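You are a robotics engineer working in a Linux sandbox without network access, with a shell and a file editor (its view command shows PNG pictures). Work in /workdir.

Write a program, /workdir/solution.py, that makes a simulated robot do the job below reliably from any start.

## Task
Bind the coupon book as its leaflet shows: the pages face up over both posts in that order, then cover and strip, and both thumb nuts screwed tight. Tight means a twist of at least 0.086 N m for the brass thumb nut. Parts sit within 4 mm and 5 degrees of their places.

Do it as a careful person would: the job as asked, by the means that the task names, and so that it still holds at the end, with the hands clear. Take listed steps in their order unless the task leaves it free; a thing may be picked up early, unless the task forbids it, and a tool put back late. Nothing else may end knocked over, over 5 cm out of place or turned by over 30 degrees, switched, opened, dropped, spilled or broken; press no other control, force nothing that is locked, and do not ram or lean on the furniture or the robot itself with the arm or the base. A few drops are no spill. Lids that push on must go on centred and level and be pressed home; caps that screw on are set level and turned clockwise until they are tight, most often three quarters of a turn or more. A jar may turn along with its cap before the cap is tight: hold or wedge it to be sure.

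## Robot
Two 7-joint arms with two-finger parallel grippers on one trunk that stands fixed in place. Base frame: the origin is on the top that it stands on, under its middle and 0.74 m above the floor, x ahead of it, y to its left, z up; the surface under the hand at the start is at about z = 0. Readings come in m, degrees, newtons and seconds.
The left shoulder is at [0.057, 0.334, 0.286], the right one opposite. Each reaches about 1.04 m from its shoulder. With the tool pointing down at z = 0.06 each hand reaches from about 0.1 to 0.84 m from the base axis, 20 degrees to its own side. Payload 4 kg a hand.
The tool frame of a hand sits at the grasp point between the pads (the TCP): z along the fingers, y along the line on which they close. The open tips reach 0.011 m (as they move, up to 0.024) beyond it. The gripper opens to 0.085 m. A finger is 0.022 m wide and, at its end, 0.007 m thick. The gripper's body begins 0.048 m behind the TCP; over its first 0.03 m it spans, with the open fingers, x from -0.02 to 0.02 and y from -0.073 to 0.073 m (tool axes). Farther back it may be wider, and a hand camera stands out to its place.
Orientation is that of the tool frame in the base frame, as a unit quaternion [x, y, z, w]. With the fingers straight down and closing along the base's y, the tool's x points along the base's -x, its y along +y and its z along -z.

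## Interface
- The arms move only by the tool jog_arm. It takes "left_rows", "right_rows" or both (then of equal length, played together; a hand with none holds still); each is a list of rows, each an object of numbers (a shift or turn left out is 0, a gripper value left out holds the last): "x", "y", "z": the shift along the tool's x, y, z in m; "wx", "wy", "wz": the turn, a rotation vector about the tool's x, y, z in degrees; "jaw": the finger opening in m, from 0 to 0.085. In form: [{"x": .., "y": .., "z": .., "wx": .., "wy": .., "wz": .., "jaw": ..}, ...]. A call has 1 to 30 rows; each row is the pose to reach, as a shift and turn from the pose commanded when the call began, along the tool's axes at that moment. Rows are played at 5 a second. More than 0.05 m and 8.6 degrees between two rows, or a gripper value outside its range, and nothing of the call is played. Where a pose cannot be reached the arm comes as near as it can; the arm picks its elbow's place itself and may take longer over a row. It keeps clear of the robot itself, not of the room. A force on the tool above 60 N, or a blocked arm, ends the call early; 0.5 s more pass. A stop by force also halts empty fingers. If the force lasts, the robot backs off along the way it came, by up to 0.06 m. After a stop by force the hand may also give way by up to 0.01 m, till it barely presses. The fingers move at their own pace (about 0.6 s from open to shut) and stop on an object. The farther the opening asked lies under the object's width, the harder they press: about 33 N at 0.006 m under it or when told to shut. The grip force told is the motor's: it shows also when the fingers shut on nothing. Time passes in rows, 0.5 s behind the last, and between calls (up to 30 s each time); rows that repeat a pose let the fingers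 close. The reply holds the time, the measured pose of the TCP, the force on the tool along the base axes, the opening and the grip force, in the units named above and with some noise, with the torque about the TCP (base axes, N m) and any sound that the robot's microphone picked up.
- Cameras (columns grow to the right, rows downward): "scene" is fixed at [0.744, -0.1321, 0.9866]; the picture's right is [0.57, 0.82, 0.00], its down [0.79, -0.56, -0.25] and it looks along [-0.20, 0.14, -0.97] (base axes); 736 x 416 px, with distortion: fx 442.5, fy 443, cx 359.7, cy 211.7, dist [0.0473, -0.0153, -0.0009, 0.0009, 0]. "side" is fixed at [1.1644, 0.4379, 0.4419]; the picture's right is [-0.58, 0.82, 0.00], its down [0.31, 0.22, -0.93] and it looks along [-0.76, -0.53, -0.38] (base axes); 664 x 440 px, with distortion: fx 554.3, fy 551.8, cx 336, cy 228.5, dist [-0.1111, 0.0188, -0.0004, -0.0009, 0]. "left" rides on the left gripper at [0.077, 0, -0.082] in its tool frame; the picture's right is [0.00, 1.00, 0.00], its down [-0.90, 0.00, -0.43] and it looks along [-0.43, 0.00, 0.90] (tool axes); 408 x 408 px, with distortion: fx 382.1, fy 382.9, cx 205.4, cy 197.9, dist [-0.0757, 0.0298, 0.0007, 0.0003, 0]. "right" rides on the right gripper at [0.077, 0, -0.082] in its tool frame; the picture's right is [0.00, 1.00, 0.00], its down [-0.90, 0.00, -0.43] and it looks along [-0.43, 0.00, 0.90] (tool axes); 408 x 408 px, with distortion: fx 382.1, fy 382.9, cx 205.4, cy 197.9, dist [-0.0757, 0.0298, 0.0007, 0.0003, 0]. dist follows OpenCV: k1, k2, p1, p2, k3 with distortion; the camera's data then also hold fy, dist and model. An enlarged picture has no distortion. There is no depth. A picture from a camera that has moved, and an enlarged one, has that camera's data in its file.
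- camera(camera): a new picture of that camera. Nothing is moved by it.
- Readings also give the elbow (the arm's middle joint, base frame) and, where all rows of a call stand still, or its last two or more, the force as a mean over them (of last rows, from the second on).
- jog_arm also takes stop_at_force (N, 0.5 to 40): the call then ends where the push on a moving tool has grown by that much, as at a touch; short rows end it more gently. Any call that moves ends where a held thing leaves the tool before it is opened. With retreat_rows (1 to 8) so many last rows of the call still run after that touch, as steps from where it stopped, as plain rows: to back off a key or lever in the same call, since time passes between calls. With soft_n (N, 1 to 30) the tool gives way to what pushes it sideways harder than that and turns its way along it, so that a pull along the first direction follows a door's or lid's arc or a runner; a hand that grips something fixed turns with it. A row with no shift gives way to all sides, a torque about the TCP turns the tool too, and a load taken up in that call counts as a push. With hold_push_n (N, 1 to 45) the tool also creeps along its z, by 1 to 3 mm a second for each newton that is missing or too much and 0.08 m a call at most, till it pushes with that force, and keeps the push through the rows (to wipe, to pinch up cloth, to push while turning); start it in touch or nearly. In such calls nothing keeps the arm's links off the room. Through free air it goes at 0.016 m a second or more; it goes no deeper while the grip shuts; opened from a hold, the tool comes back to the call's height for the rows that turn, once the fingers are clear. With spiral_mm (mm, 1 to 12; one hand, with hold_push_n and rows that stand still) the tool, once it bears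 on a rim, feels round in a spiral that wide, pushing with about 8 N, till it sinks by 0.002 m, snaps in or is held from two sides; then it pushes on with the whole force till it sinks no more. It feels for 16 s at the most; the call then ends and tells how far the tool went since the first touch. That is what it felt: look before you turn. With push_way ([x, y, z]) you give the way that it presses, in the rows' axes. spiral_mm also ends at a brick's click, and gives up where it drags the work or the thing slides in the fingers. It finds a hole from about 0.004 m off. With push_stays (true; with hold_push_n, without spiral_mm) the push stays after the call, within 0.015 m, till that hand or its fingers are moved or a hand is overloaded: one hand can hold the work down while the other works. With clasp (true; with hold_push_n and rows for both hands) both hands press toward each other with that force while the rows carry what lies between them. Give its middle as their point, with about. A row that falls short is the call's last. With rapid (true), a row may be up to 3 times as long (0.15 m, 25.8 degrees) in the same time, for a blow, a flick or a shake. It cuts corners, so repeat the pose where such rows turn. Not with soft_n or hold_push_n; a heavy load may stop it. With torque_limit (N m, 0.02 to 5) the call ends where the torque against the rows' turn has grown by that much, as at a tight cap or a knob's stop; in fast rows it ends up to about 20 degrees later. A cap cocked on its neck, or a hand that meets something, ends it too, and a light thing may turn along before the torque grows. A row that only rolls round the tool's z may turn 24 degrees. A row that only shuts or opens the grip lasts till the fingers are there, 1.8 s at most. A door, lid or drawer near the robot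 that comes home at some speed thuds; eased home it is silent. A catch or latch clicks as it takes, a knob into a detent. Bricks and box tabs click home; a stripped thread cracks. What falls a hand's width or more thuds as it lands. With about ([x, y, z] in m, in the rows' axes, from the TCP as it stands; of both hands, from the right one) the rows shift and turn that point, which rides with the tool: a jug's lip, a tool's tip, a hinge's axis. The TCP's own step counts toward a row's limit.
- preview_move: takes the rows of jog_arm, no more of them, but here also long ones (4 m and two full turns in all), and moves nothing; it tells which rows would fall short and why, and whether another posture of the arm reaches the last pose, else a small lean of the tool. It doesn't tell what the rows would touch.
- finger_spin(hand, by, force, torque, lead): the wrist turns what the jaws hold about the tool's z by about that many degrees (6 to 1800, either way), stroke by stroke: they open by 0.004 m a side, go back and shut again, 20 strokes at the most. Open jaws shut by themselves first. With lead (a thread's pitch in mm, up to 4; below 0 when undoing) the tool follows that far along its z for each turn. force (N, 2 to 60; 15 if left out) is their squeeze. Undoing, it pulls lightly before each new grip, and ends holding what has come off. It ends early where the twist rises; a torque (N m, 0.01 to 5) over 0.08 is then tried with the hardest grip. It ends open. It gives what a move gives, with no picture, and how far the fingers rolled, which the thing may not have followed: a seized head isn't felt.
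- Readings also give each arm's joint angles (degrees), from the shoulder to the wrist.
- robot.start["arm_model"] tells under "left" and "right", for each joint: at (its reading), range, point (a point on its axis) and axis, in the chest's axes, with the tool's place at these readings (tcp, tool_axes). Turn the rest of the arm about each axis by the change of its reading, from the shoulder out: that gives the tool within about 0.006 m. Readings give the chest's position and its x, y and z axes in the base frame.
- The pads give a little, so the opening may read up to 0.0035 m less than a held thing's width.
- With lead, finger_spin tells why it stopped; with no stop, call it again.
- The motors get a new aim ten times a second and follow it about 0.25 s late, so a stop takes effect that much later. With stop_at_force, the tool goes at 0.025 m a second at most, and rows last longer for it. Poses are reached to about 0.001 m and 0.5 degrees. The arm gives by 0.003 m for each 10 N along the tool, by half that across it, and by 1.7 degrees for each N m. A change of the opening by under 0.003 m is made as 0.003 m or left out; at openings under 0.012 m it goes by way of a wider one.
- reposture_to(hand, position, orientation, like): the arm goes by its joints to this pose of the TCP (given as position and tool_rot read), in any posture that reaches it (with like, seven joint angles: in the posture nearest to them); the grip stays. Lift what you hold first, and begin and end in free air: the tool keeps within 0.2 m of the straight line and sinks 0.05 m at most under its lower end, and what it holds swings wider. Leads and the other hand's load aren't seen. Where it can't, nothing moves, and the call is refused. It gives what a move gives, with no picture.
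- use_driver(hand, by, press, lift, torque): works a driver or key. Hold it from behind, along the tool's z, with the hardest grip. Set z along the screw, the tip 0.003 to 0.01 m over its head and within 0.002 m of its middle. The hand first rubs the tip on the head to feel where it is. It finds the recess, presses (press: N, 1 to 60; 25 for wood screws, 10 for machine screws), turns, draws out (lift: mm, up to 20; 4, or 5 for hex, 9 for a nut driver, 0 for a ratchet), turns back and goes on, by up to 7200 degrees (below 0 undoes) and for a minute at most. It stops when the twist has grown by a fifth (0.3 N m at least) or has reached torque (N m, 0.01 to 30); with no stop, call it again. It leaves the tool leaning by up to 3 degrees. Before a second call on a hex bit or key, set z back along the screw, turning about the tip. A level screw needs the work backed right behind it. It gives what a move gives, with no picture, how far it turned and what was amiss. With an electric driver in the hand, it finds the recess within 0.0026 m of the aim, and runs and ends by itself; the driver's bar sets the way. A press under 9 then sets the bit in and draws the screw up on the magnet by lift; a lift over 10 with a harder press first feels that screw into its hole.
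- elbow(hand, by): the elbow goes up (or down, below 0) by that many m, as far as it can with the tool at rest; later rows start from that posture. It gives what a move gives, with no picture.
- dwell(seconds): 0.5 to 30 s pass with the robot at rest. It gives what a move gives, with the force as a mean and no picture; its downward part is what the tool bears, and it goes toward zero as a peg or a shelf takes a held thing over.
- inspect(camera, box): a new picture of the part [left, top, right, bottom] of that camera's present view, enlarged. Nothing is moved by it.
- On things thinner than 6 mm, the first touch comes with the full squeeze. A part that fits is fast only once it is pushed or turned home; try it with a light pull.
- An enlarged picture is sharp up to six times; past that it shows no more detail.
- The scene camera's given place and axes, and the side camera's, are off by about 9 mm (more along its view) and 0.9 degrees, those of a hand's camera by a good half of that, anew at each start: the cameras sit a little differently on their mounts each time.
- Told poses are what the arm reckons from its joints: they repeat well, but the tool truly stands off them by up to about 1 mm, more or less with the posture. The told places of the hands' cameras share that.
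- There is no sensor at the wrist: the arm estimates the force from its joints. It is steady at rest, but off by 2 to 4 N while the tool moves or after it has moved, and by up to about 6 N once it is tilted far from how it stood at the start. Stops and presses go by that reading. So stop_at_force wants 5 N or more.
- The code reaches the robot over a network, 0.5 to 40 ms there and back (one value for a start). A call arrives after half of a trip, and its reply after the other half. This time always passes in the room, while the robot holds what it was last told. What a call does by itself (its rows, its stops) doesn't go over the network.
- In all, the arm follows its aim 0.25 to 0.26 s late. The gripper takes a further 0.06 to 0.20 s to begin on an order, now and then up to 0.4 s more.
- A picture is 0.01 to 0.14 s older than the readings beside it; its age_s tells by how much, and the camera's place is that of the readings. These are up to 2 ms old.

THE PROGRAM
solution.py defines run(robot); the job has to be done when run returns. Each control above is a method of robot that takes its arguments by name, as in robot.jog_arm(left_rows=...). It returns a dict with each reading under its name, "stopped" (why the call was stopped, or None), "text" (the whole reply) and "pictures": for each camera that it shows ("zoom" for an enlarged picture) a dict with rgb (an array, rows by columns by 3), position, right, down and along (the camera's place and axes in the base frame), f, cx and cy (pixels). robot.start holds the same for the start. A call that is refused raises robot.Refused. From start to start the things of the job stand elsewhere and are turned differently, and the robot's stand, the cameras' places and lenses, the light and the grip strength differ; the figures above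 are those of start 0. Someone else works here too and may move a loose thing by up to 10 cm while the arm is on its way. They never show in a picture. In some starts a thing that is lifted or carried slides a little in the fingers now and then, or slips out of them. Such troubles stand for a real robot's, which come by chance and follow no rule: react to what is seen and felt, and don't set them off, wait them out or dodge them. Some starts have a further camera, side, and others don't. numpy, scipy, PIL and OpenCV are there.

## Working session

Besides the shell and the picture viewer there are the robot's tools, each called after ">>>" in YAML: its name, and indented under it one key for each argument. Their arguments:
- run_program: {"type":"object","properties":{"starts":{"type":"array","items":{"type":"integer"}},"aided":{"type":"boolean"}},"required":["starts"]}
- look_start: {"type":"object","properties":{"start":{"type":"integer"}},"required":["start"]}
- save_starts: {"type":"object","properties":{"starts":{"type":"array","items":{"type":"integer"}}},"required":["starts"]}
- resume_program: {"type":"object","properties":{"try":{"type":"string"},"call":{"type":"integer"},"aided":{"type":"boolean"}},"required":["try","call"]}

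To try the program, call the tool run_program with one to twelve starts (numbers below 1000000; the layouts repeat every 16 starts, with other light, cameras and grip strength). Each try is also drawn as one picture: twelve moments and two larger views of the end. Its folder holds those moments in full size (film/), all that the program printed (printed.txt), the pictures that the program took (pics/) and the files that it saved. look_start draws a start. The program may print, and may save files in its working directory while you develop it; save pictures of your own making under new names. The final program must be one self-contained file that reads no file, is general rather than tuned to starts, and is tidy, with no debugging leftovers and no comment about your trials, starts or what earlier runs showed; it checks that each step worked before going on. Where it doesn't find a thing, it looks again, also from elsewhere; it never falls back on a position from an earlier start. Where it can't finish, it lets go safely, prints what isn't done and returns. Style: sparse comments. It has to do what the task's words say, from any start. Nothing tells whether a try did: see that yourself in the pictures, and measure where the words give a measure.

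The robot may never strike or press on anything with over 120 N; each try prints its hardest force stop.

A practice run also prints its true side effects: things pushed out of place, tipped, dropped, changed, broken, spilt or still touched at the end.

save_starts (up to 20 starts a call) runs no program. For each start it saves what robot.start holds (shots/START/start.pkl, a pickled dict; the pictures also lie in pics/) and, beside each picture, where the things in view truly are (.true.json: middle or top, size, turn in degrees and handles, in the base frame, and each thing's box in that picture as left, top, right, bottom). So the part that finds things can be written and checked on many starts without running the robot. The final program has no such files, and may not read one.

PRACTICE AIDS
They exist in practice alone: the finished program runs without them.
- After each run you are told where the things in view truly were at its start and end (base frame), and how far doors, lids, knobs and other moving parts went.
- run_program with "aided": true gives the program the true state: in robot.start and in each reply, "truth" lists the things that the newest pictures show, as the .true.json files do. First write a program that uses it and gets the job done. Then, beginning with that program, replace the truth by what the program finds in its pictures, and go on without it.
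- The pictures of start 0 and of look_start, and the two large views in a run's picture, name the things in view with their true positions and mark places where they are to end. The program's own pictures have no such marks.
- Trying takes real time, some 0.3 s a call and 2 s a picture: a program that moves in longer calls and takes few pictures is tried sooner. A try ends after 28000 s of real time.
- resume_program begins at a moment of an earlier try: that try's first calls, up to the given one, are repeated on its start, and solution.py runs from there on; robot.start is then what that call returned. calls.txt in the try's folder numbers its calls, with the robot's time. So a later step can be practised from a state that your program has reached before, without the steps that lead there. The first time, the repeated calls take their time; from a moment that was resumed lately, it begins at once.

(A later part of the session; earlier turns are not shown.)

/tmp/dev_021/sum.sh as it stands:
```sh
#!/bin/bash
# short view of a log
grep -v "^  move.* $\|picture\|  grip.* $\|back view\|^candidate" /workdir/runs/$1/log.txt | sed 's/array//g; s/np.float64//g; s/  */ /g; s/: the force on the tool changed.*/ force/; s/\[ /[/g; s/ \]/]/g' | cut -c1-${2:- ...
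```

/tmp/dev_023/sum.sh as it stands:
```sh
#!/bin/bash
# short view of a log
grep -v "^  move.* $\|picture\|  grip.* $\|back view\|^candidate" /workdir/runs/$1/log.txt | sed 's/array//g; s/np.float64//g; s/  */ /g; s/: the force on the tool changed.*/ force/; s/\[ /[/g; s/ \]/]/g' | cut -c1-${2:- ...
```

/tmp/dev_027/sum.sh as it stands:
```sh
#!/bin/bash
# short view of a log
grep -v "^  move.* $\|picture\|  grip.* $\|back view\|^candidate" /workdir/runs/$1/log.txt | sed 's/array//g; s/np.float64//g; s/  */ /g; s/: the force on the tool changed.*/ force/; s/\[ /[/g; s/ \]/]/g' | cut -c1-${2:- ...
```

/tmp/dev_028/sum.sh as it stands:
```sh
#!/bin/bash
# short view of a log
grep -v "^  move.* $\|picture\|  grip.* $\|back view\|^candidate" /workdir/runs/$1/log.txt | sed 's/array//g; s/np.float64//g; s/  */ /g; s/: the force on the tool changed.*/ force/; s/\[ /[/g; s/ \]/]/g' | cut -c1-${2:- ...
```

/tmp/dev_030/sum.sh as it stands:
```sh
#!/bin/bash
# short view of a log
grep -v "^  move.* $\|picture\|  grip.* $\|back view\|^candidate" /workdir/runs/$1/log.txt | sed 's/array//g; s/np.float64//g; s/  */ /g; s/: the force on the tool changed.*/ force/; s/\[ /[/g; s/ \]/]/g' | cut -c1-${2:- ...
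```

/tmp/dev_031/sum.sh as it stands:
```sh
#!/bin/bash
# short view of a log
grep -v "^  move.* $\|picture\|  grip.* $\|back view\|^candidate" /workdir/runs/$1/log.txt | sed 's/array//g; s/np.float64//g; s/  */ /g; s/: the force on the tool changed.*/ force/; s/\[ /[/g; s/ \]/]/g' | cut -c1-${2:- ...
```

>>> run_program:
  starts: [634575,412333]

```text
start 634575: the program ran to its end; ended at 1277 s after 842 calls; force stops 0; side effects: none; picture: runs/034_start634575/film.png
truly, at the start (base frame, m): purple coupon page middle [0.389, 0.225, 0.019], turned 88.0 degrees; blue coupon page middle [0.555, -0.12, 0.019], turned 93.0 degrees; teal coupon page middle [0.556, 0.32, 0.019], turned 92.0 degrees; green coupon page middle [0.388, -0.025, 0.019], turned 87.0 degrees; yellow coupon page middle [0.556, 0.225, 0.019], turned 87.0 degrees; orange coupon page middle [0.388, -0.12, 0.019], turned 92.0 degrees; red coupon page middle [0.389, 0.32, 0.019], turned 93.0 degrees; cream heart cover middle [0.552, -0.025, 0.02], turned 92.0 degrees; walnut binding strip middle [0.657, 0.073, 0.008], turned -85.0 degrees; brass thumb nut middle [0.656, -0.011, 0.007], turned 86.0 degrees; brass thumb nut middle [0.57, 0.168, 0.015], turned -98.0 degrees; coupon book leaflet middle [0.178, 0.017, 0.133], turned 94.0 degrees; coupon book back middle [0.44, 0.1, 0.027], turned 90.0 degrees; coupon book board middle [0.47, 0.1, 0.009], turned 90.0 degrees
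truly, at the end (base frame, m): purple coupon page middle [0.445, 0.101, 0.013], turned 90.0 degrees; blue coupon page middle [0.445, 0.1, 0.015], turned 90.0 degrees; teal coupon page middle [0.445, 0.1, 0.017], turned 90.0 degrees; green coupon page middle [0.444, 0.102, 0.019], turned 92.0 degrees; yellow coupon page middle [0.444, 0.102, 0.021], turned 92.0 degrees; orange coupon page middle [0.444, 0.103, 0.023], turned 92.0 degrees; red coupon page middle [0.444, 0.102, 0.025], turned 92.0 degrees; cream heart cover middle [0.493, 0.034, 0.011], turned 89.0 degrees; walnut binding strip middle [0.657, 0.073, 0.008], turned -85.0 degrees; brass thumb nut middle [0.656, -0.011, 0.007], turned 86.0 degrees; brass thumb nut middle [0.57, 0.162, 0.015], turned -98.0 degrees
Stopped: the cover would not go over the posts
Not bound: cover, strip, nut, nut

start 412333: the program ran to its end; ended at 943 s after 660 calls; force stops 0; side effects: none; picture: runs/034_start412333/film.png
truly, at the start (base frame, m): purple coupon page middle [0.504, 0.167, 0.019], turned 43.0 degrees; blue coupon page middle [0.379, -0.195, 0.019], turned 48.0 degrees; teal coupon page middle [0.69, 0.116, 0.019], turned 47.0 degrees; green coupon page middle [0.328, -0.01, 0.019], turned 42.0 degrees; yellow coupon page middle [0.622, 0.049, 0.019], turned 42.0 degrees; orange coupon page middle [0.261, -0.077, 0.019], turned 47.0 degrees; red coupon page middle [0.572, 0.235, 0.019], turned 48.0 degrees; cream heart cover middle [0.443, -0.125, 0.02], turned 47.0 degrees; walnut binding strip middle [0.515, -0.065, 0.013], turned -123.0 degrees; brass thumb nut middle [0.294, -0.231, 0.015], turned 116.0 degrees; brass thumb nut middle [0.578, -0.081, 0.015], turned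 41.0 degrees; coupon book leaflet middle [0.275, 0.237, 0.133], turned 40.0 degrees; coupon book back middle [0.453, 0.042, 0.027], turned 45.0 degrees; coupon book board middle [0.474, 0.021, 0.009], turned 45.0 degrees
truly, at the end (base frame, m): purple coupon page middle [0.455, 0.04, 0.013], turned 45.0 degrees; blue coupon page middle [0.455, 0.04, 0.015], turned 45.0 degrees; teal coupon page middle [0.455, 0.04, 0.017], turned 45.0 degrees; green coupon page middle [0.455, 0.04, 0.019], turned 45.0 degrees; yellow coupon page middle [0.548, 0.047, 0.01], turned 47.0 degrees; orange coupon page middle [0.261, -0.077, 0.019], turned 48.0 degrees; red coupon page middle [0.572, 0.235, 0.019], turned 48.0 degrees; cream heart cover middle [0.443, -0.125, 0.02], turned 47.0 degrees; walnut binding strip middle [0.515, -0.065, 0.013], turned -123.0 degrees; brass thumb nut middle [0.294, -0.231, 0.015], turned 116.0 degrees; brass thumb nut middle [0.578, -0.081, 0.015], turned 41.0 degrees; coupon book leaflet middle [0.275, 0.237, 0.133], turned 40.0 degrees
Stopped: the yellow page would not go over the posts
Not bound: yellow page, orange page, red page, cover, strip, nut, nut
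```

```bash
cd /workdir; dev/sum.sh 034_start412333 200 | grep -v "^sheet\|^around\|^held\|^sunk\|^book\|preview\|^places" | head -150
```

```text
back candidate [454. 28. 10.5] 138.0 [1, 1, 1]
mount right [2.18 -4.82 -2.15] [0.11 0.12 -0.5] [452.64 42.62 10.5] 135.05 0.8
mount left [-0.11 0.27 3.59] [0.24 -0.11 0.17] [453.48 43.21 10.5] 134.937 0.741
grasp purple page [475.58 199.92 33.05] 132.896 0.426 room 6.318 roll 29.342 of 13 (0.056, 0.3, None)
still there [-0.05 -0.06 -0.11] 0.849
INJECT side drop purple page [-23.3 -27.62 0.03]
seated purple page [52.35 -89.93 5.9 51.17 -90.6 -1.12] 10.65
grasp purple page [485.89 141.32 31.85] 136.667 15.392 room 6.358 roll 19.142 of 10 ((0.05537761622743358), 2.5, 0)
still there [0.55 -0.36 0.01] 0.916
lay [506.51 166.62 34.69] 132.778 26.799 67.996
 move left [506.51 166.62 28.69] miss [2.7 0.58 9.12] [0.03 0.16 -0.24] F [-1.7, -0.6, 4.8] jaw 0.055 18.1 q [-17. 51. -50. 113. -114. -32. -26.] 157.7 stopped in row 8 (left hand) force
grasp purple page [476.38 200.78 33.15] 132.605 0.411 room 6.063 roll 29.771 of 13 (0.056, 0.3, None)
still there [0.05 -0.09 -0.56] 0.888
seated purple page [0.93 -0.17 0.16 0.88 -0.17 0.28] 0.268
grasp blue page [341.94 -161.16 33.29] 138.037 0.292 room 7.999 roll -73.202 of 16 (0.056, 0.0, None)
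still there [0.15 0.03 -0.54] 0.889
INJECT carry drop blue page 0.453 [35.32 107.02]
grasp blue page [377.06 -51.94 36.15] 135.837 0.34 room 12.872 roll -85.552 of 16 (0.056, 0.0, None)
still there [0.31 -0.07 -0.04] 0.922
lay [342.09 -161.03 33.53] 137.788 -73.458 612.818
 move right [342.09 -161.03 27.53] miss [-0.01 -1.09 1.67] [-0.08 0.58 -0.09] F [1.5, 1.7, 3.8] jaw 0.054 17.8 q [6. 40. -36. 128. -127. -29. -126.] 286.2 stopped in row 12 (right hand) force
grasp blue page [342.16 -158.44 35.88] 137.784 0.379 room 7.991 roll -73.835 of 16 (0.056, 0.625, None)
still there [0.27 0.18 -0.16] 0.909
 move right [420.55 74.29 35.83] miss [0.35 0.32 19.77] [0.07 0.04 0.32] F [1.1, 0.1, 2.5] jaw 0.056 22.0 q [26. 55. -41. 83. -142. -58. -121.] 318.0 stopped in row 9 (right hand) force
seated blue page [0.84 0.28 1.33 1.01 0.28 1.29] 0.504
grasp teal page [654.38 151.46 33.05] 136.905 0.366 room 7.987 roll 26.103 of 16 (0.056, 0.0, None)
still there [0.18 -0.07 -0.67] 0.883
INJECT side drop teal page [-7.38 -20.44 -0.09]
grasp teal page [647.25 126.23 39.07] 125.415 16.764 room 7.858 roll 32.745 of 18 (0.056, 1.75, None)
still there [0.49 -0.2 0.04] 0.865
grasp teal page [677.74 90. 32.64] 130.189 13.275 room 3.553 roll 28.352 of 20 ((0.055395995143253496), 2.5, 0)
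still there [0.48 -0.45 -0.39] 0.911
lay [691.84 116.42 34.58] 137.075 24.007 33.37
 move left [691.84 116.42 28.58] miss [2.38 0.54 9.12] [-0.06 -0.4 0.2] F [-2.0, -1.7, 2.6] jaw 0.055 18.8 q [-7. 67. -53. 69. -126. -54. -5.] 415.8 stopped in row 10 (left hand) force
grasp teal page [654.38 152.02 35.57] 136.832 0.389 room 7.999 roll 26.225 of 16 (0.056, 0.625, None)
still there [0.14 -0.24 -0.03] 0.844
 move left [429.82 67.06 75.89] miss [48.09 -102.88 8.84] [0.03 -0.03 1.02] F [-1.3, -0.6, 1.4] jaw 0.05 0.1 q [-4. 56. -54. 86. -132. -64. -17.] 436.5 stopped in row 12 (left hand): the held thing le
grasp teal page [571.77 126.25 37.29] 137.674 0.352 room 13.978 roll 20.347 of 16 (0.056, 0.625, None)
still there [-0.29 0.02 -0.16] 0.867
 move left [420.8 75.69 37.25] miss [0.08 -0.48 16.95] [0.15 0.16 -0.08] F [-0.3, 0.2, 1.3] jaw 0.056 21.9 q [3. 51. -52. 105. -129. -51. -35.] 471.5 stopped in row 8 (left hand) force
seated teal page [0.42 0.09 0.08 0.46 0.09 0.05] 0.202
grasp green page [268.56 -9.23 34.25] 160.224 1.404 room 6.154 roll -38.59 of 13 (0.056, 0.3, None)
still there [0.32 0.12 -0.22] 0.901
 move left [268.83 -9.15 31.49] miss [0.61 -0.3 4.53] [0. -0.1 0.32] F [-1.4, -0.2, 4.1] jaw 0.067 0.4 q [29. 45. -41. 114. -134. -38. -81.] 488.8 stopped in row 13 (left hand) force
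touched early 4.529
grasp green page [267.91 -9.55 34.45] 160.376 1.881 room 5.608 roll -76.576 of 13 (0.056, 0.3, None)
still there [0.09 0.42 -0.52] 0.882
 move right [267.94 -9.19 31.69] miss [-0.35 -0.3 3.92] [-0.01 -0.06 -0.55] F [1.5, 0.8, 2.5] jaw 0.067 0.5 q [28. 46. -43. 116. -132. -41. -122.] 509.8 stopped in row 10 (right hand) force
touched early 3.92
grasp green page [261.54 -10.85 37.19] 161.388 1.757 room 3.972 roll -76.261 of 14 (0.056, 0.625, None)
still there [-0.2 -0.02 -0.38] 0.894
INJECT carry drop green page 0.493 [78.57 42.27]
seated green page [38.02 104.62 0.68 18.43 99.18 0.59] 0.338
grasp green page [332.93 30.11 35.33] 165.945 0.351 room 7.98 roll -33.705 of 14 (0.056, 0.625, None)
still there [0.12 0.01 -0.11] 0.857
 move left [430.35 67.78 76.03] miss [-68.84 57.09 8.93] [0.08 -0.23 26.83] F [-2.4, -0.8, 1.9] jaw 0.05 0.0 q [14. 42. -48. 110. -138. -48. -65.] 577.9 stopped in row 7 (left hand): the held thing le
seated green page [47.13 105.43 0.6 28.98 100.82 0.67] 0.242
grasp green page [331.44 34.77 35.61] 163.448 0.57 room 7.967 roll -30.925 of 14 (0.056, 0.925, None)
still there [-0.18 -0.47 -0.27] 0.841
 move left [434.22 63.09 75.85] miss [-89.91 57.13 7.51] [-0.57 -0.1 28.51] F [0.1, -0.2, 2.6] jaw 0.05 0.1 q [15. 41. -47. 112. -139. -46. -69.] 605.9 stopped in row 5 (left hand): the held thing lef
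seated green page [53.04 105.82 0.1 35.76 101.65 0.68] 0.867
grasp green page [325.98 37.9 35.64] 161.932 0.404 room 7.99 roll -29.681 of 14 (0.056, 0.925, None)
still there [-0.04 -0.16 -0.21] 0.844
 move left [434.47 63.07 76.43] miss [-92.58 57.67 8.59] [-0.27 -0.23 27.] F [-1.8, -0.6, 0.9] jaw 0.05 0.1 q [15. 40. -47. 112. -139. -46. -68.] 634.5 stopped in row 6 (left hand): the held thing lef
seated green page [56.02 105.33 0.52 38.74 101.17 0.49] 0.17
grasp green page [331.79 38.09 35.66] 161.973 0.347 room 7.998 roll -29.092 of 14 (0.056, 1.325, None)
still there [0.06 -0.15 -0.17] 0.853
 move left [431.25 65.39 39.2] miss [0.05 -0.73 15.7] [0.19 -0.32 -0.05] F [-2.0, -1.1, 2.0] jaw 0.056 21.7 q [5. 51. -51. 102. -130. -52. -33.] 671.3 stopped in row 9 (left hand) force
seated green page [0.4 0.19 0.32 0.57 0.19 0.33] 0.339
grasp yellow page [588.3 84.73 32.32] 132.559 0.196 room 7.99 roll 22.307 of 16 (0.056, 0.0, None)
still there [0.08 0.08 0.14] 0.958
INJECT side drop yellow page [10.67 20.09 -0.01]
grasp yellow page [605.21 106.5 38.86] 141.13 18.191 room 6.71 roll 19.263 of 16 (0.056, 1.75, None)
still there [0.56 -0.52 -0.3] 0.947
 grip 0.05 -> 0.046 0.0 [-0.3, 0.0, 2.8] stopped in row 1 (left hand): the held thing left the tool; the commanded pose is now the measured one
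grasp yellow page [637.14 67.62 32.75] 140.138 12.98 room 7.438 roll 15.2 of 18 ((0.05511806870875358), 2.5, 0)
still there [0.66 -0.2 0.14] 0.935
lay [623.22 46.74 33.04] 132.858 20.242 42.861
 move left [623.22 46.74 27.04] miss [3.2 -0.39 9.45] [0.08 0.23 0.25] F [-2.0, -0.2, 0.8] jaw 0.055 17.6 q [-2. 63. -51. 81. -123. -46. -15.] 757.1 stopped in row 8 (left hand) force
grasp yellow page [588. 85.38 34.99] 133.154 0.314 room 7.979 roll 21.755 of 16 (0.056, 0.625, None)
still there [0.39 -0.04 -0.01] 0.95
 move left [429.75 68.57 76.28] miss [31.31 -41.74 8.99] [0.1 0.21 -0.76] F [0.6, 1.3, 0.8] jaw 0.05 0.0 q [1. 52. -53. 94. -133. -60. -23.] 776.7 stopped in row 12 (left hand): the held thing left th
seated yellow page [-59.47 -68.25 -11.9 -60.62 -68.26 -11.75] 0.229
grasp yellow page [513.02 82.46 25.21] 136.627 0.047 room -5.19 roll 14.492 of 16 (0.056, 0.625, None)
still there [-0.24 0.05 0.45] 0.955
 move left [512.78 82.51 22.45] miss [0.34 -0.35 8.05] [0.04 -0.3 -0.06] F [-2.8, 1.2, 3.0] jaw 0.067 0.6 q [2. 58. -49. 90. -129. -56. -24.] 798.6 stopped in row 12 (left hand) force
touched early 8.05
grasp yellow page [516.23 77.85 25.92] 136.796 0.461 room -5.612 roll -85.089 of 16 (0.056, 0.925, None)
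still there [0.25 -0.03 0.42] 0.95
 move right [516.45 77.82 23.16] miss [-0.75 -0.64 6.84] [-0.04 -0.03 0.03] F [-0.5, -1.7, 2.5] jaw 0.067 0.1 q [25. 64. -40. 66. -141. -64. -108.] 820.1 stopped in row 8 (right hand) force
touched early 6.837
grasp yellow page [516.27 77.61 26.13] 136.783 0.284 room -5.65 roll -85.085 of 16 (0.056, 0.925, None)
still there [0.19 0.13 0.18] 0.942
 move right [516.44 77.75 23.37] miss [-0.84 -0.77 6.93] [-0.32 0.05 0.15] F [0.6, 0.9, 2.6] jaw 0.067 0.4 q [25. 64. -39. 66. -141. -64. -108.] 831.1 stopped in row 14 (right hand) force
touched early 6.927
grasp yellow page [523.09 73. 25.57] 136.631 0.481 room -4.533 roll 14.12 of 16 (0.056, 1.325, None)
still there [0.03 -0. 0.1] 0.932
 move left [523.1 72.98 22.81] miss [0.11 0.03 7.69] [0.16 0.01 0.4] F [-2.1, 1.5, 3.9] jaw 0.067 0.0 q [2. 60. -50. 87. -129. -58. -23.] 852.5 stopped in row 8 (left hand) force
touched early 7.691
grasp yellow page [523.03 73.04 25.17] 136.648 0.211 room -5.127 roll 14.104 of 16 (0.056, 1.325, None)
still there [0.11 -0.2 0.82] 0.932
 move left [523.13 72.84 22.41] miss [-0.83 -0.76 8.1] [-0.22 0.02 -0.23] F [-1.4, 0.8, 3.7] jaw 0.067 0.3 q [2. 60. -50. 87. -130. -58. -22.] 862.9 stopped in row 12 (left hand) force
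touched early 8.095
grasp yellow page [514.29 79.43 30.68] 136.875 14.717 room -5.687 roll -85.309 of 16 (0.056, 1.75, None)
still there [0.34 0.03 0.2] 0.953
 move right [515.13 78.97 28.01] miss [0.43 -0.29 3.4] [-0.03 0.21 -0.14] F [1.8, -1.5, 2.4] jaw 0.067 0.4 q [35. 62. -33. 67. -131. -67. -120.] 884.5 stopped in row 10 (right hand) force
touched early 3.4
grasp yellow page [514.33 79.54 30.82] 136.867 14.804 room -5.591 roll -85.333 of 16 (0.056, 1.75, None)
still there [0.34 0.26 0.15] 0.956
 move right [515.18 79.31 28.15] miss [-0.06 -0.46 3.58] [0.26 -0.2 -0.06] F [2.1, 0.6, 1.4] jaw 0.067 0.6 q [35. 62. -33. 67. -132. -66. -120.] 898.8 stopped in row 14 (right hand) force
touched early 3.586
grasp yellow page [515.29 80.18 30.26] 136.665 16.981 room -4.318 roll 14.344 of 16 (0.056, 2.0, None)
still there [-0.59 0.02 0.1] 0.899
 move left [514.11 80.75 27.62] miss [-0.26 0.16 4.18] [-0.23 0.4 -0.09] F [-0.4, 1.0, 4.2] jaw 0.067 0.4 q [10. 67. -49. 68. -135. -81. -15.] 924.3 stopped in row 13 (left hand) force
touched early 4.179
grasp yellow page [515.09 80.19 30.07] 136.624 17.014 room -4.494 roll 14.331 of 16 (0.056, 2.0, None)
still there [-0.11 -0.02 0.27] 0.904
 move left [514.39 80.72 27.43] miss [0.11 0.07 4.6] [-0.07 0.16 0.01] F [0.5, 0.4, 2.7] jaw 0.067 0.0 q [10. 67. -48. 68. -136. -81. -15.] 935.1 stopped in row 14 (left hand) force
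touched early 4.601
```

```bash
cd /workdir && dev/sum.sh 034_start634575 200 | grep -v "^sheet\|^around\|^held\|^sunk\|^book\|preview\|^places\|^still" | head -170
```

```text
back candidate [438. 92. 10.5] 180.0 [1, 1, 1]
mount right [-5.08 -4.4 -2.21] [-0.08 -0.3 0.31] [440.18 100.4 10.5] -179.907 0.774
mount left [4.45 3.3 -9.81] [-0.05 0.26 -0.37] [440.43 100.34 10.5] 179.745 0.709
grasp purple page [344.87 227.2 33.12] 177.743 0.416 room 5.113 roll -18.099 of 13 (0.056, 0.3, None)
INJECT side drop purple page [11.68 29.46 -0.25]
grasp purple page [401.08 248.85 33.37] 171.087 16.431 room 7.682 roll -4.987 of 12 ((0.05525140770324761), 2.5, 0)
lay [390.58 225.39 34.34] 177.594 -15.629 81.251
 move left [390.58 225.39 28.34] miss [2.38 -0.33 8.85] [-0.08 -0.28 0.17] F [-0.6, 0.4, 0.6] jaw 0.055 21.0 q [3. 34. -25. 138. -78. -18. -119.] 183.3 stopped in row 8 (left hand) force
grasp purple page [345.02 227.26 33.08] 177.849 0.288 room 5.138 roll -18.183 of 13 (0.056, 0.3, None)
seated purple page [-0.27 -0.15 -0.15 0.06 -0.16 0.02] 0.263
grasp blue page [506.34 -122.14 32.75] -176.925 0.241 room 7.985 roll -22.168 of 16 (0.056, 0.0, None)
INJECT carry drop blue page 0.64 [-71.67 142.29]
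seated blue page [-37.81 80.14 -2.42 -40.39 79.14 5.85] 12.566
grasp blue page [436.59 22.36 31.84] -176.205 14.721 room 1.539 roll -43.181 of 18 ((0.05506875624495273), 4.1, 0)
 move left [437.56 22.43 29.23] miss [0.96 0.25 10.16] [-0.19 0.11 -0.3] F [0.1, 1.4, 0.9] jaw 0.066 0.1 q [27. 44. -29. 109. -120. -37. -102.] 295.6 stopped in row 12 (left hand) force
touched early 10.167
grasp blue page [454.38 23.33 31.94] -176.096 14.757 room 0.467 roll -41.923 of 18 ((0.05503381695826653), 3.5, 0)
lay [528.43 -121. 36.8] -176.792 -47.192 33.758
 move left [528.43 -121. 30.8] miss [2.35 -0.05 5.37] [0.04 -0.21 -0.11] F [-1.5, -0.1, 2.9] jaw 0.055 20.3 q [34. 60. -32. 70. -130. -55. -83.] 319.8 stopped in row 11 (left hand) force
grasp blue page [509.34 -122.44 35.5] -175.76 0.197 room 7.987 roll -20.825 of 16 (0.056, 0.625, None)
seated blue page [-0.49 -0.57 0.32 -0.26 -0.57 0.39] 0.199
grasp teal page [506.25 319.17 33.28] -178.261 1.187 room 7.861 roll -3.634 of 16 (0.056, 0.0, None)
INJECT side drop teal page [-2.62 -25.25 0.53]
grasp teal page [496.96 291.62 37.86] 177.538 19.564 room 6.8 roll -0.748 of 17 (0.056, 1.5, None)
seated teal page [-0.83 0.56 0.42 -0.89 0.56 0.45] 0.123
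grasp green page [345.77 -27.19 33.11] -179.519 0.616 room 7.027 roll -51.838 of 13 (0.056, 0.3, None)
INJECT carry drop green page 0.426 [22.95 54.42]
seated green page [30.84 71.49 -9.92 33.46 71.39 -9.43] 0.781
grasp green page [361.25 28.66 22.97] 175.769 0.343 room -6.414 roll -40.87 of 16 (0.056, 0.0, None)
 move left [361.26 28.44 20.21] miss [0.5 0.15 14.59] [-0.26 0.1 0.22] F [0.2, 0.5, 2.1] jaw 0.067 0.0 q [18. 47. -41. 110. -133. -41. -83.] 506.0 stopped in row 10 (left hand) force
touched early 14.591
grasp green page [367.26 28.33 22.94] 175.84 0.509 room -6.525 roll -40.411 of 16 (0.056, 0.3, None)
 move left [367.12 28.27 20.18] miss [-0.15 0.29 8.62] [0.39 0. -0.2] F [-0.5, 1.2, 0.3] jaw 0.067 0.9 q [19. 48. -40. 109. -133. -41. -82.] 515.9 stopped in row 8 (left hand) force
touched early 8.623
grasp green page [367.41 28.06 23.15] 176.128 0.343 room -6.145 roll -53.264 of 16 (0.056, 0.3, None)
 move right [366.8 28.07 20.38] miss [-0.36 0.45 8.42] [-0.22 0.49 0.32] F [0.1, -1.8, 2.1] jaw 0.067 0.0 q [22. 53. -45. 100. -130. -49. -95.] 538.2 stopped in row 8 (right hand) force
touched early 8.417
grasp green page [367.34 27.7 23.32] 176.151 0.496 room -6.114 roll -53.217 of 16 (0.056, 0.3, None)
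 move right [366.81 27.88 20.56] miss [0.72 -0.2 7.83] [-0.08 -0.04 -0.17] F [-0.1, -1.6, 2.3] jaw 0.068 0.4 q [22. 53. -45. 100. -130. -48. -95.] 549.0 stopped in row 13 (right hand) force
touched early 7.834
grasp green page [377.75 26.88 30.71] 176.165 16.756 room -2.074 roll -52.227 of 16 (0.056, 2.65, None)
grasp green page [377.8 27.38 30.5] 175.813 16.765 room -2.424 roll -39.555 of 16 (0.056, 2.65, None)
 move left [377.26 27.28 45.5] miss [0.67 -0.13 -2.51] [-0.14 0.32 0.09] F [-0.9, 0.2, -0.5] jaw 0.05 0.0 q [10. 58. -49. 92. -147. -61. -63.] 588.3 stopped in row 4 (left hand): the held thing left t
grasp green page [401.47 23.93 30.16] 176.754 15.387 room -1.572 roll -38.577 of 16 (0.056, 3.65, None)
seated green page [0.93 0.14 -0.23 0.76 0.14 0.11] 0.506
grasp yellow page [506.26 236.55 33.31] 176.284 1.072 room 7.875 roll -8.526 of 16 (0.056, 0.0, None)
INJECT side drop yellow page [-8.47 -27.5 0.54]
grasp yellow page [492.09 212.11 42.76] 168.766 17.734 room 2.42 roll -5.716 of 20 (0.056, 1.5, None)
grasp yellow page [501.33 207.46 42.79] 171.414 17.712 room 6.048 roll -8.467 of 20 (0.056, 2.0, None)
 grip 0.05 -> 0.05 0.8 [-1.0, 2.3, 0.7] stopped in row 1 (left hand): the held thing left the tool; the commanded pose is now the measured one
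grasp yellow page [512.79 203.01 41.65] 173.729 15.883 room 6.097 roll -10.303 of 8 (0.056, 2.65, None)
 grip 0.05 -> 0.051 0.0 [-1.1, 0.0, 0.7] stopped in row 1 (left hand): the held thing left the tool; the commanded pose is now the measured one
grasp yellow page [512.03 195.8 41.78] 173.547 15.696 room 6.32 roll -10.94 of 8 (0.056, 2.65, None)
seated yellow page [-0.05 0.12 0.52 0.04 0.12 0.64] 0.206
grasp orange page [345.48 -121.15 31.73] -177.894 0.536 room 5.286 roll -34.313 of 13 (0.056, 0.3, None)
INJECT carry drop orange page 0.2 [10.87 44.23]
grasp orange page [400.57 -76.51 30.17] 178.462 15.372 room -1.31 roll -38.388 of 26 ((0.05543027040968916), 2.5, 0)
lay [390.88 -119.51 35.38] -178.073 -30.791 140.482
 move right [390.88 -119.51 29.38] miss [2.25 -0.68 8.21] [0.1 -0.04 -0.05] F [1.0, -0.5, 0.0] jaw 0.055 21.4 q [16. 38. -32. 129. -98. -28. -116.] 864.3 stopped in row 9 (right hand) force
grasp orange page [346.21 -121.35 31.5] -177.573 0.542 room 5.385 roll -33.899 of 13 (0.056, 0.3, None)
seated orange page [-0.39 -0.12 -0.66 -0.34 -0.12 -0.77] 0.265
grasp red page [345.02 318.84 32.6] -177.262 1.217 room 3.699 roll -5.752 of 12 (0.056, 0.3, None)
INJECT side drop red page [5.74 34.85 -0.74]
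grasp red page [337.36 356.57 37.25] -175.013 20.175 room 6.378 roll -3.359 of 11 (0.056, 1.5, None)
 move left [399.19 100.99 81.08] miss [-28.09 -158.43 12.5] [-6.83 0.13 3.33] F [-0.7, -0.5, -0.8] jaw 0.05 0.1 q [-31. 45. -55. 115. -150. -54. -44.] 972.3 stopped in row 11 (left hand): the held thi
grasp red page [389.92 287.12 30.93] -175.132 16.811 room -0.706 roll -12.884 of 26 ((0.055261752909101194), 3.0, 0)
lay [366.27 319.91 34.91] -177.265 -5.344 68.546
 move left [366.27 319.91 28.91] miss [-2.26 0.4 8.81] [0.12 -0. 0.01] F [-2.1, 0.0, 0.4] jaw 0.055 20.8 q [-30. 49. -46. 115. -144. -52. -40.] 1005.7 stopped in row 9 (left hand) force
grasp red page [346.03 319.21 35.81] -177.2 0.541 room 6.793 roll -5.732 of 13 (0.056, 0.925, None)
seated red page [0.63 0.07 -0.11 0.59 0.07 -0.16] 0.12
grasp cover [506.23 -25.95 34.72] -178.296 0.538 room 7.952 roll -40.41 of 16 (0.056, 0.0, None)
INJECT carry drop cover 0.167 [-18.54 21.2]
grasp cover [535.56 -6.63 33.51] 176.815 16.037 room 7.904 roll -32.258 of 15 ((0.05509607943522602), 2.5, 0)
grasp cover [447.75 34.56 26.74] 179.439 0.424 room -7.036 roll -43.888 of 16 (0.056, 0.625, None)
 move right [447.31 34.76 23.97] miss [1.2 -0.32 18.12] [0.17 0.03 -0.13] F [0.4, -0.1, 3.8] jaw 0.067 0.2 q [19. 57. -46. 86. -134. -57. -79.] 1123.4 stopped in row 8 (right hand) force
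touched early 18.122
grasp cover [447.54 35.01 28.3] 179.08 0.614 room -7.585 roll -36.519 of 16 (0.056, 0.625, None)
 move left [447.46 34.89 25.54] miss [-0.52 0.2 16.45] [0.17 0.02 -0.34] F [-1.1, 1.0, 1.8] jaw 0.067 0.4 q [12. 52. -43. 96. -137. -51. -71.] 1144.7 stopped in row 5 (left hand) force
touched early 16.452
grasp cover [453.68 34.92 28.33] 179.078 0.504 room -7.522 roll -36.095 of 16 (0.056, 0.925, None)
 move left [453.2 34.83 25.57] miss [0.14 -0.07 16.23] [0.17 -0.1 0.12] F [-0.3, 0.5, 1.4] jaw 0.067 1.0 q [12. 52. -42. 95. -137. -51. -71.] 1154.1 stopped in row 5 (left hand) force
touched early 16.229
grasp cover [453.67 34.27 26.94] 179.433 0.285 room -6.884 roll -43.441 of 16 (0.056, 0.925, None)
 move right [453.08 34.52 24.18] miss [-0.84 -0.95 17.42] [0.14 -0.16 0.45] F [-0.6, 0.3, 4.2] jaw 0.068 0.3 q [18. 57. -46. 86. -134. -57. -77.] 1176.6 stopped in row 9 (right hand) force
touched early 17.425
grasp cover [461.72 34.41 27.02] 179.426 0.281 room -6.979 roll -42.886 of 16 (0.056, 1.325, None)
 move right [461.39 34.59 24.26] miss [1.21 -3.32 16.11] [0.54 0.26 -0.] F [-0.6, -1.8, 2.8] jaw 0.068 0.2 q [18. 58. -46. 84. -134. -57. -76.] 1186.3 stopped in row 6 (right hand) force
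touched early 16.147
grasp cover [461.51 34.7 28.34] 179.079 0.504 room -7.304 roll -35.579 of 16 (0.056, 1.325, None)
 move left [461.34 34.8 25.58] miss [0.46 0.02 16.72] [-0.16 0.41 -0.23] F [-1.8, 0.9, 3.4] jaw 0.067 1.1 q [11. 53. -43. 94. -136. -51. -70.] 1208.4 stopped in row 9 (left hand) force
touched early 16.728
grasp cover [451.05 34.77 31.54] 179.051 14.626 room -7.383 roll -36.279 of 16 (0.056, 1.75, None)
 move left [451.75 34.87 28.87] miss [0.24 0.79 15.27] [0.1 0.08 0.35] F [-0.6, -0.8, 3.4] jaw 0.067 0.6 q [22. 44. -32. 109. -119. -36. -96.] 1217.6 stopped in row 5 (left hand) force
touched early 15.265
grasp cover [451.15 34.34 30.68] 179.375 15.273 room -6.965 roll -43.627 of 16 (0.056, 1.75, None)
 move right [451.5 34.52 28.02] miss [0.41 -0.83 9.72] [0.21 0.24 -0.01] F [0.2, -0.1, 3.0] jaw 0.067 0.0 q [27. 50. -37. 99. -117. -45. -101.] 1238.9 stopped in row 8 (right hand) force
touched early 9.728
grasp cover [451.05 34.56 30.86] 179.327 16.742 room -7.104 roll -43.674 of 16 (0.056, 2.0, None)
 move right [450.07 34.87 28.21] miss [1.14 -0.34 11.1] [-0.45 -0.17 -0.36] F [2.8, -2.4, 2.9] jaw 0.067 0.1 q [16. 67. -50. 67. -145. -75. -62.] 1248.3 stopped in row 7 (right hand) force
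touched early 11.098
grasp cover [450.87 35.19 31.89] 178.875 17.41 room -7.738 roll -36.26 of 16 (0.056, 2.0, None)
 move left [449.68 34.88 29.25] miss [0.03 0.03 9.51] [0.05 -0.32 -0.13] F [0.1, -1.3, 1.1] jaw 0.067 0.0 q [8. 62. -47. 78. -149. -69. -55.] 1269.3 stopped in row 7 (left hand) force
touched early 9.507
```

```bash
cd /workdir && for d in runs/034_* runs/031_* runs/030_*; do echo $d $(stat -c %y $d/pics/000_scene.png | cut -c12-19) $(stat -c %y $d/film.png | cut -c12-19) $(wc -l < $d/calls.txt) $(ls $d/pics/*.png | wc -l); done; for d in runs/029_* runs/030_* runs/02[0-6]_*; do echo $d $(grep -c "held thing left" $d/log.txt) $(grep -c INJECT $d/log.txt) $(grep "^grasp" $d/log.txt | grep -v "nut\|strip" | wc -l); done
```

```text
runs/034_start412333 00:00:00 00:00:00 660 152
runs/034_start634575 00:00:00 00:00:00 842 198
runs/031_start178024 00:00:00 00:00:00 407 93
runs/031_start289136 00:00:00 00:00:00 419 93
runs/031_start301212 00:00:00 00:00:00 411 93
runs/031_start390242 00:00:00 00:00:00 404 95
runs/031_start412333 00:00:00 00:00:00 306 73
runs/031_start501350 00:00:00 00:00:00 428 95
runs/031_start523454 00:00:00 00:00:00 447 103
runs/031_start612469 00:00:00 00:00:00 487 108
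runs/031_start634575 00:00:00 00:00:00 8 6
runs/031_start745687 00:00:00 00:00:00 469 99
runs/031_start856794 00:00:00 00:00:00 439 98
runs/031_start967908 00:00:00 00:00:00 433 97
runs/030_start1612 00:00:00 00:00:00 572 132
runs/030_start1629 00:00:00 00:00:00 480 110
runs/030_start1646 00:00:00 00:00:00 638 143
runs/030_start1663 00:00:00 00:00:00 595 135
runs/030_start1671 00:00:00 00:00:00 633 148
runs/030_start1690 00:00:00 00:00:00 521 117
runs/030_start1700 00:00:00 00:00:00 650 146
runs/030_start1720 00:00:00 00:00:00 563 130
runs/030_start1739 00:00:00 00:00:00 574 131
runs/030_start1745 00:00:00 00:00:00 664 146
runs/030_start1763 00:00:00 00:00:00 562 128
runs/030_start1785 00:00:00 00:00:00 698 163
runs/029_start109608 0 0 8
runs/029_start120809 0 0 8
runs/029_start132010 0 0 8
runs/029_start143211 0 0 8
runs/029_start20000 0 0 8
runs/029_start31201 0 0 8
runs/029_start42402 0 0 8
runs/029_start53603 0 0 8
runs/029_start64804 0 0 8
runs/029_start76005 1 0 9
runs/029_start87206 0 0 8
runs/029_start98407 3 0 9
runs/030_start1612 0 3 9
runs/030_start1629 0 2 9
runs/030_start1646 1 4 14
runs/030_start1663 0 4 10
runs/030_start1671 0 4 10
runs/030_start1690 0 2 9
runs/030_start1700 0 2 9
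runs/030_start1720 0 4 10
runs/030_start1739 0 3 10
runs/030_start1745 0 3 9
runs/030_start1763 1 3 11
runs/030_start1785 2 2 10
runs/020_start19 0 0 1
runs/020_start24 0 0 1
runs/021_start24 0 3 9
runs/021_start33 1 3 9
runs/021_start38 0 2 9
runs/021_start39 0 3 11
runs/021_start41 0 4 10
runs/021_start43 1 3 11
runs/021_start44 0 2 10
runs/021_start45 0 2 9
runs/021_start46 0 3 9
runs/021_start58 0 3 10
runs/022_start1 0 0 0
runs/022_start12 0 0 0
runs/022_start13 0 0 0
runs/022_start7 0 0 0
runs/023_start49 0 0 8
runs/023_start52 0 0 8
runs/023_start55 0 0 8
runs/023_start56 2 0 10
runs/023_start59 0 0 8
runs/023_start60 0 0 8
runs/023_start61 0 0 8
runs/023_start62 0 0 8
runs/023_start63 0 0 8
runs/023_start74 0 0 8
runs/024_start61 0 0 8
runs/024_start7 0 0 8
runs/024_start77 0 0 8
runs/025_start61 0 0 8
runs/025_start7 5 0 15
runs/026_start64 0 2 9
runs/026_start66 0 0 0
runs/026_start67 0 3 10
runs/026_start69 0 2 9
runs/026_start7 0 4 10
runs/026_start70 0 3 10
```

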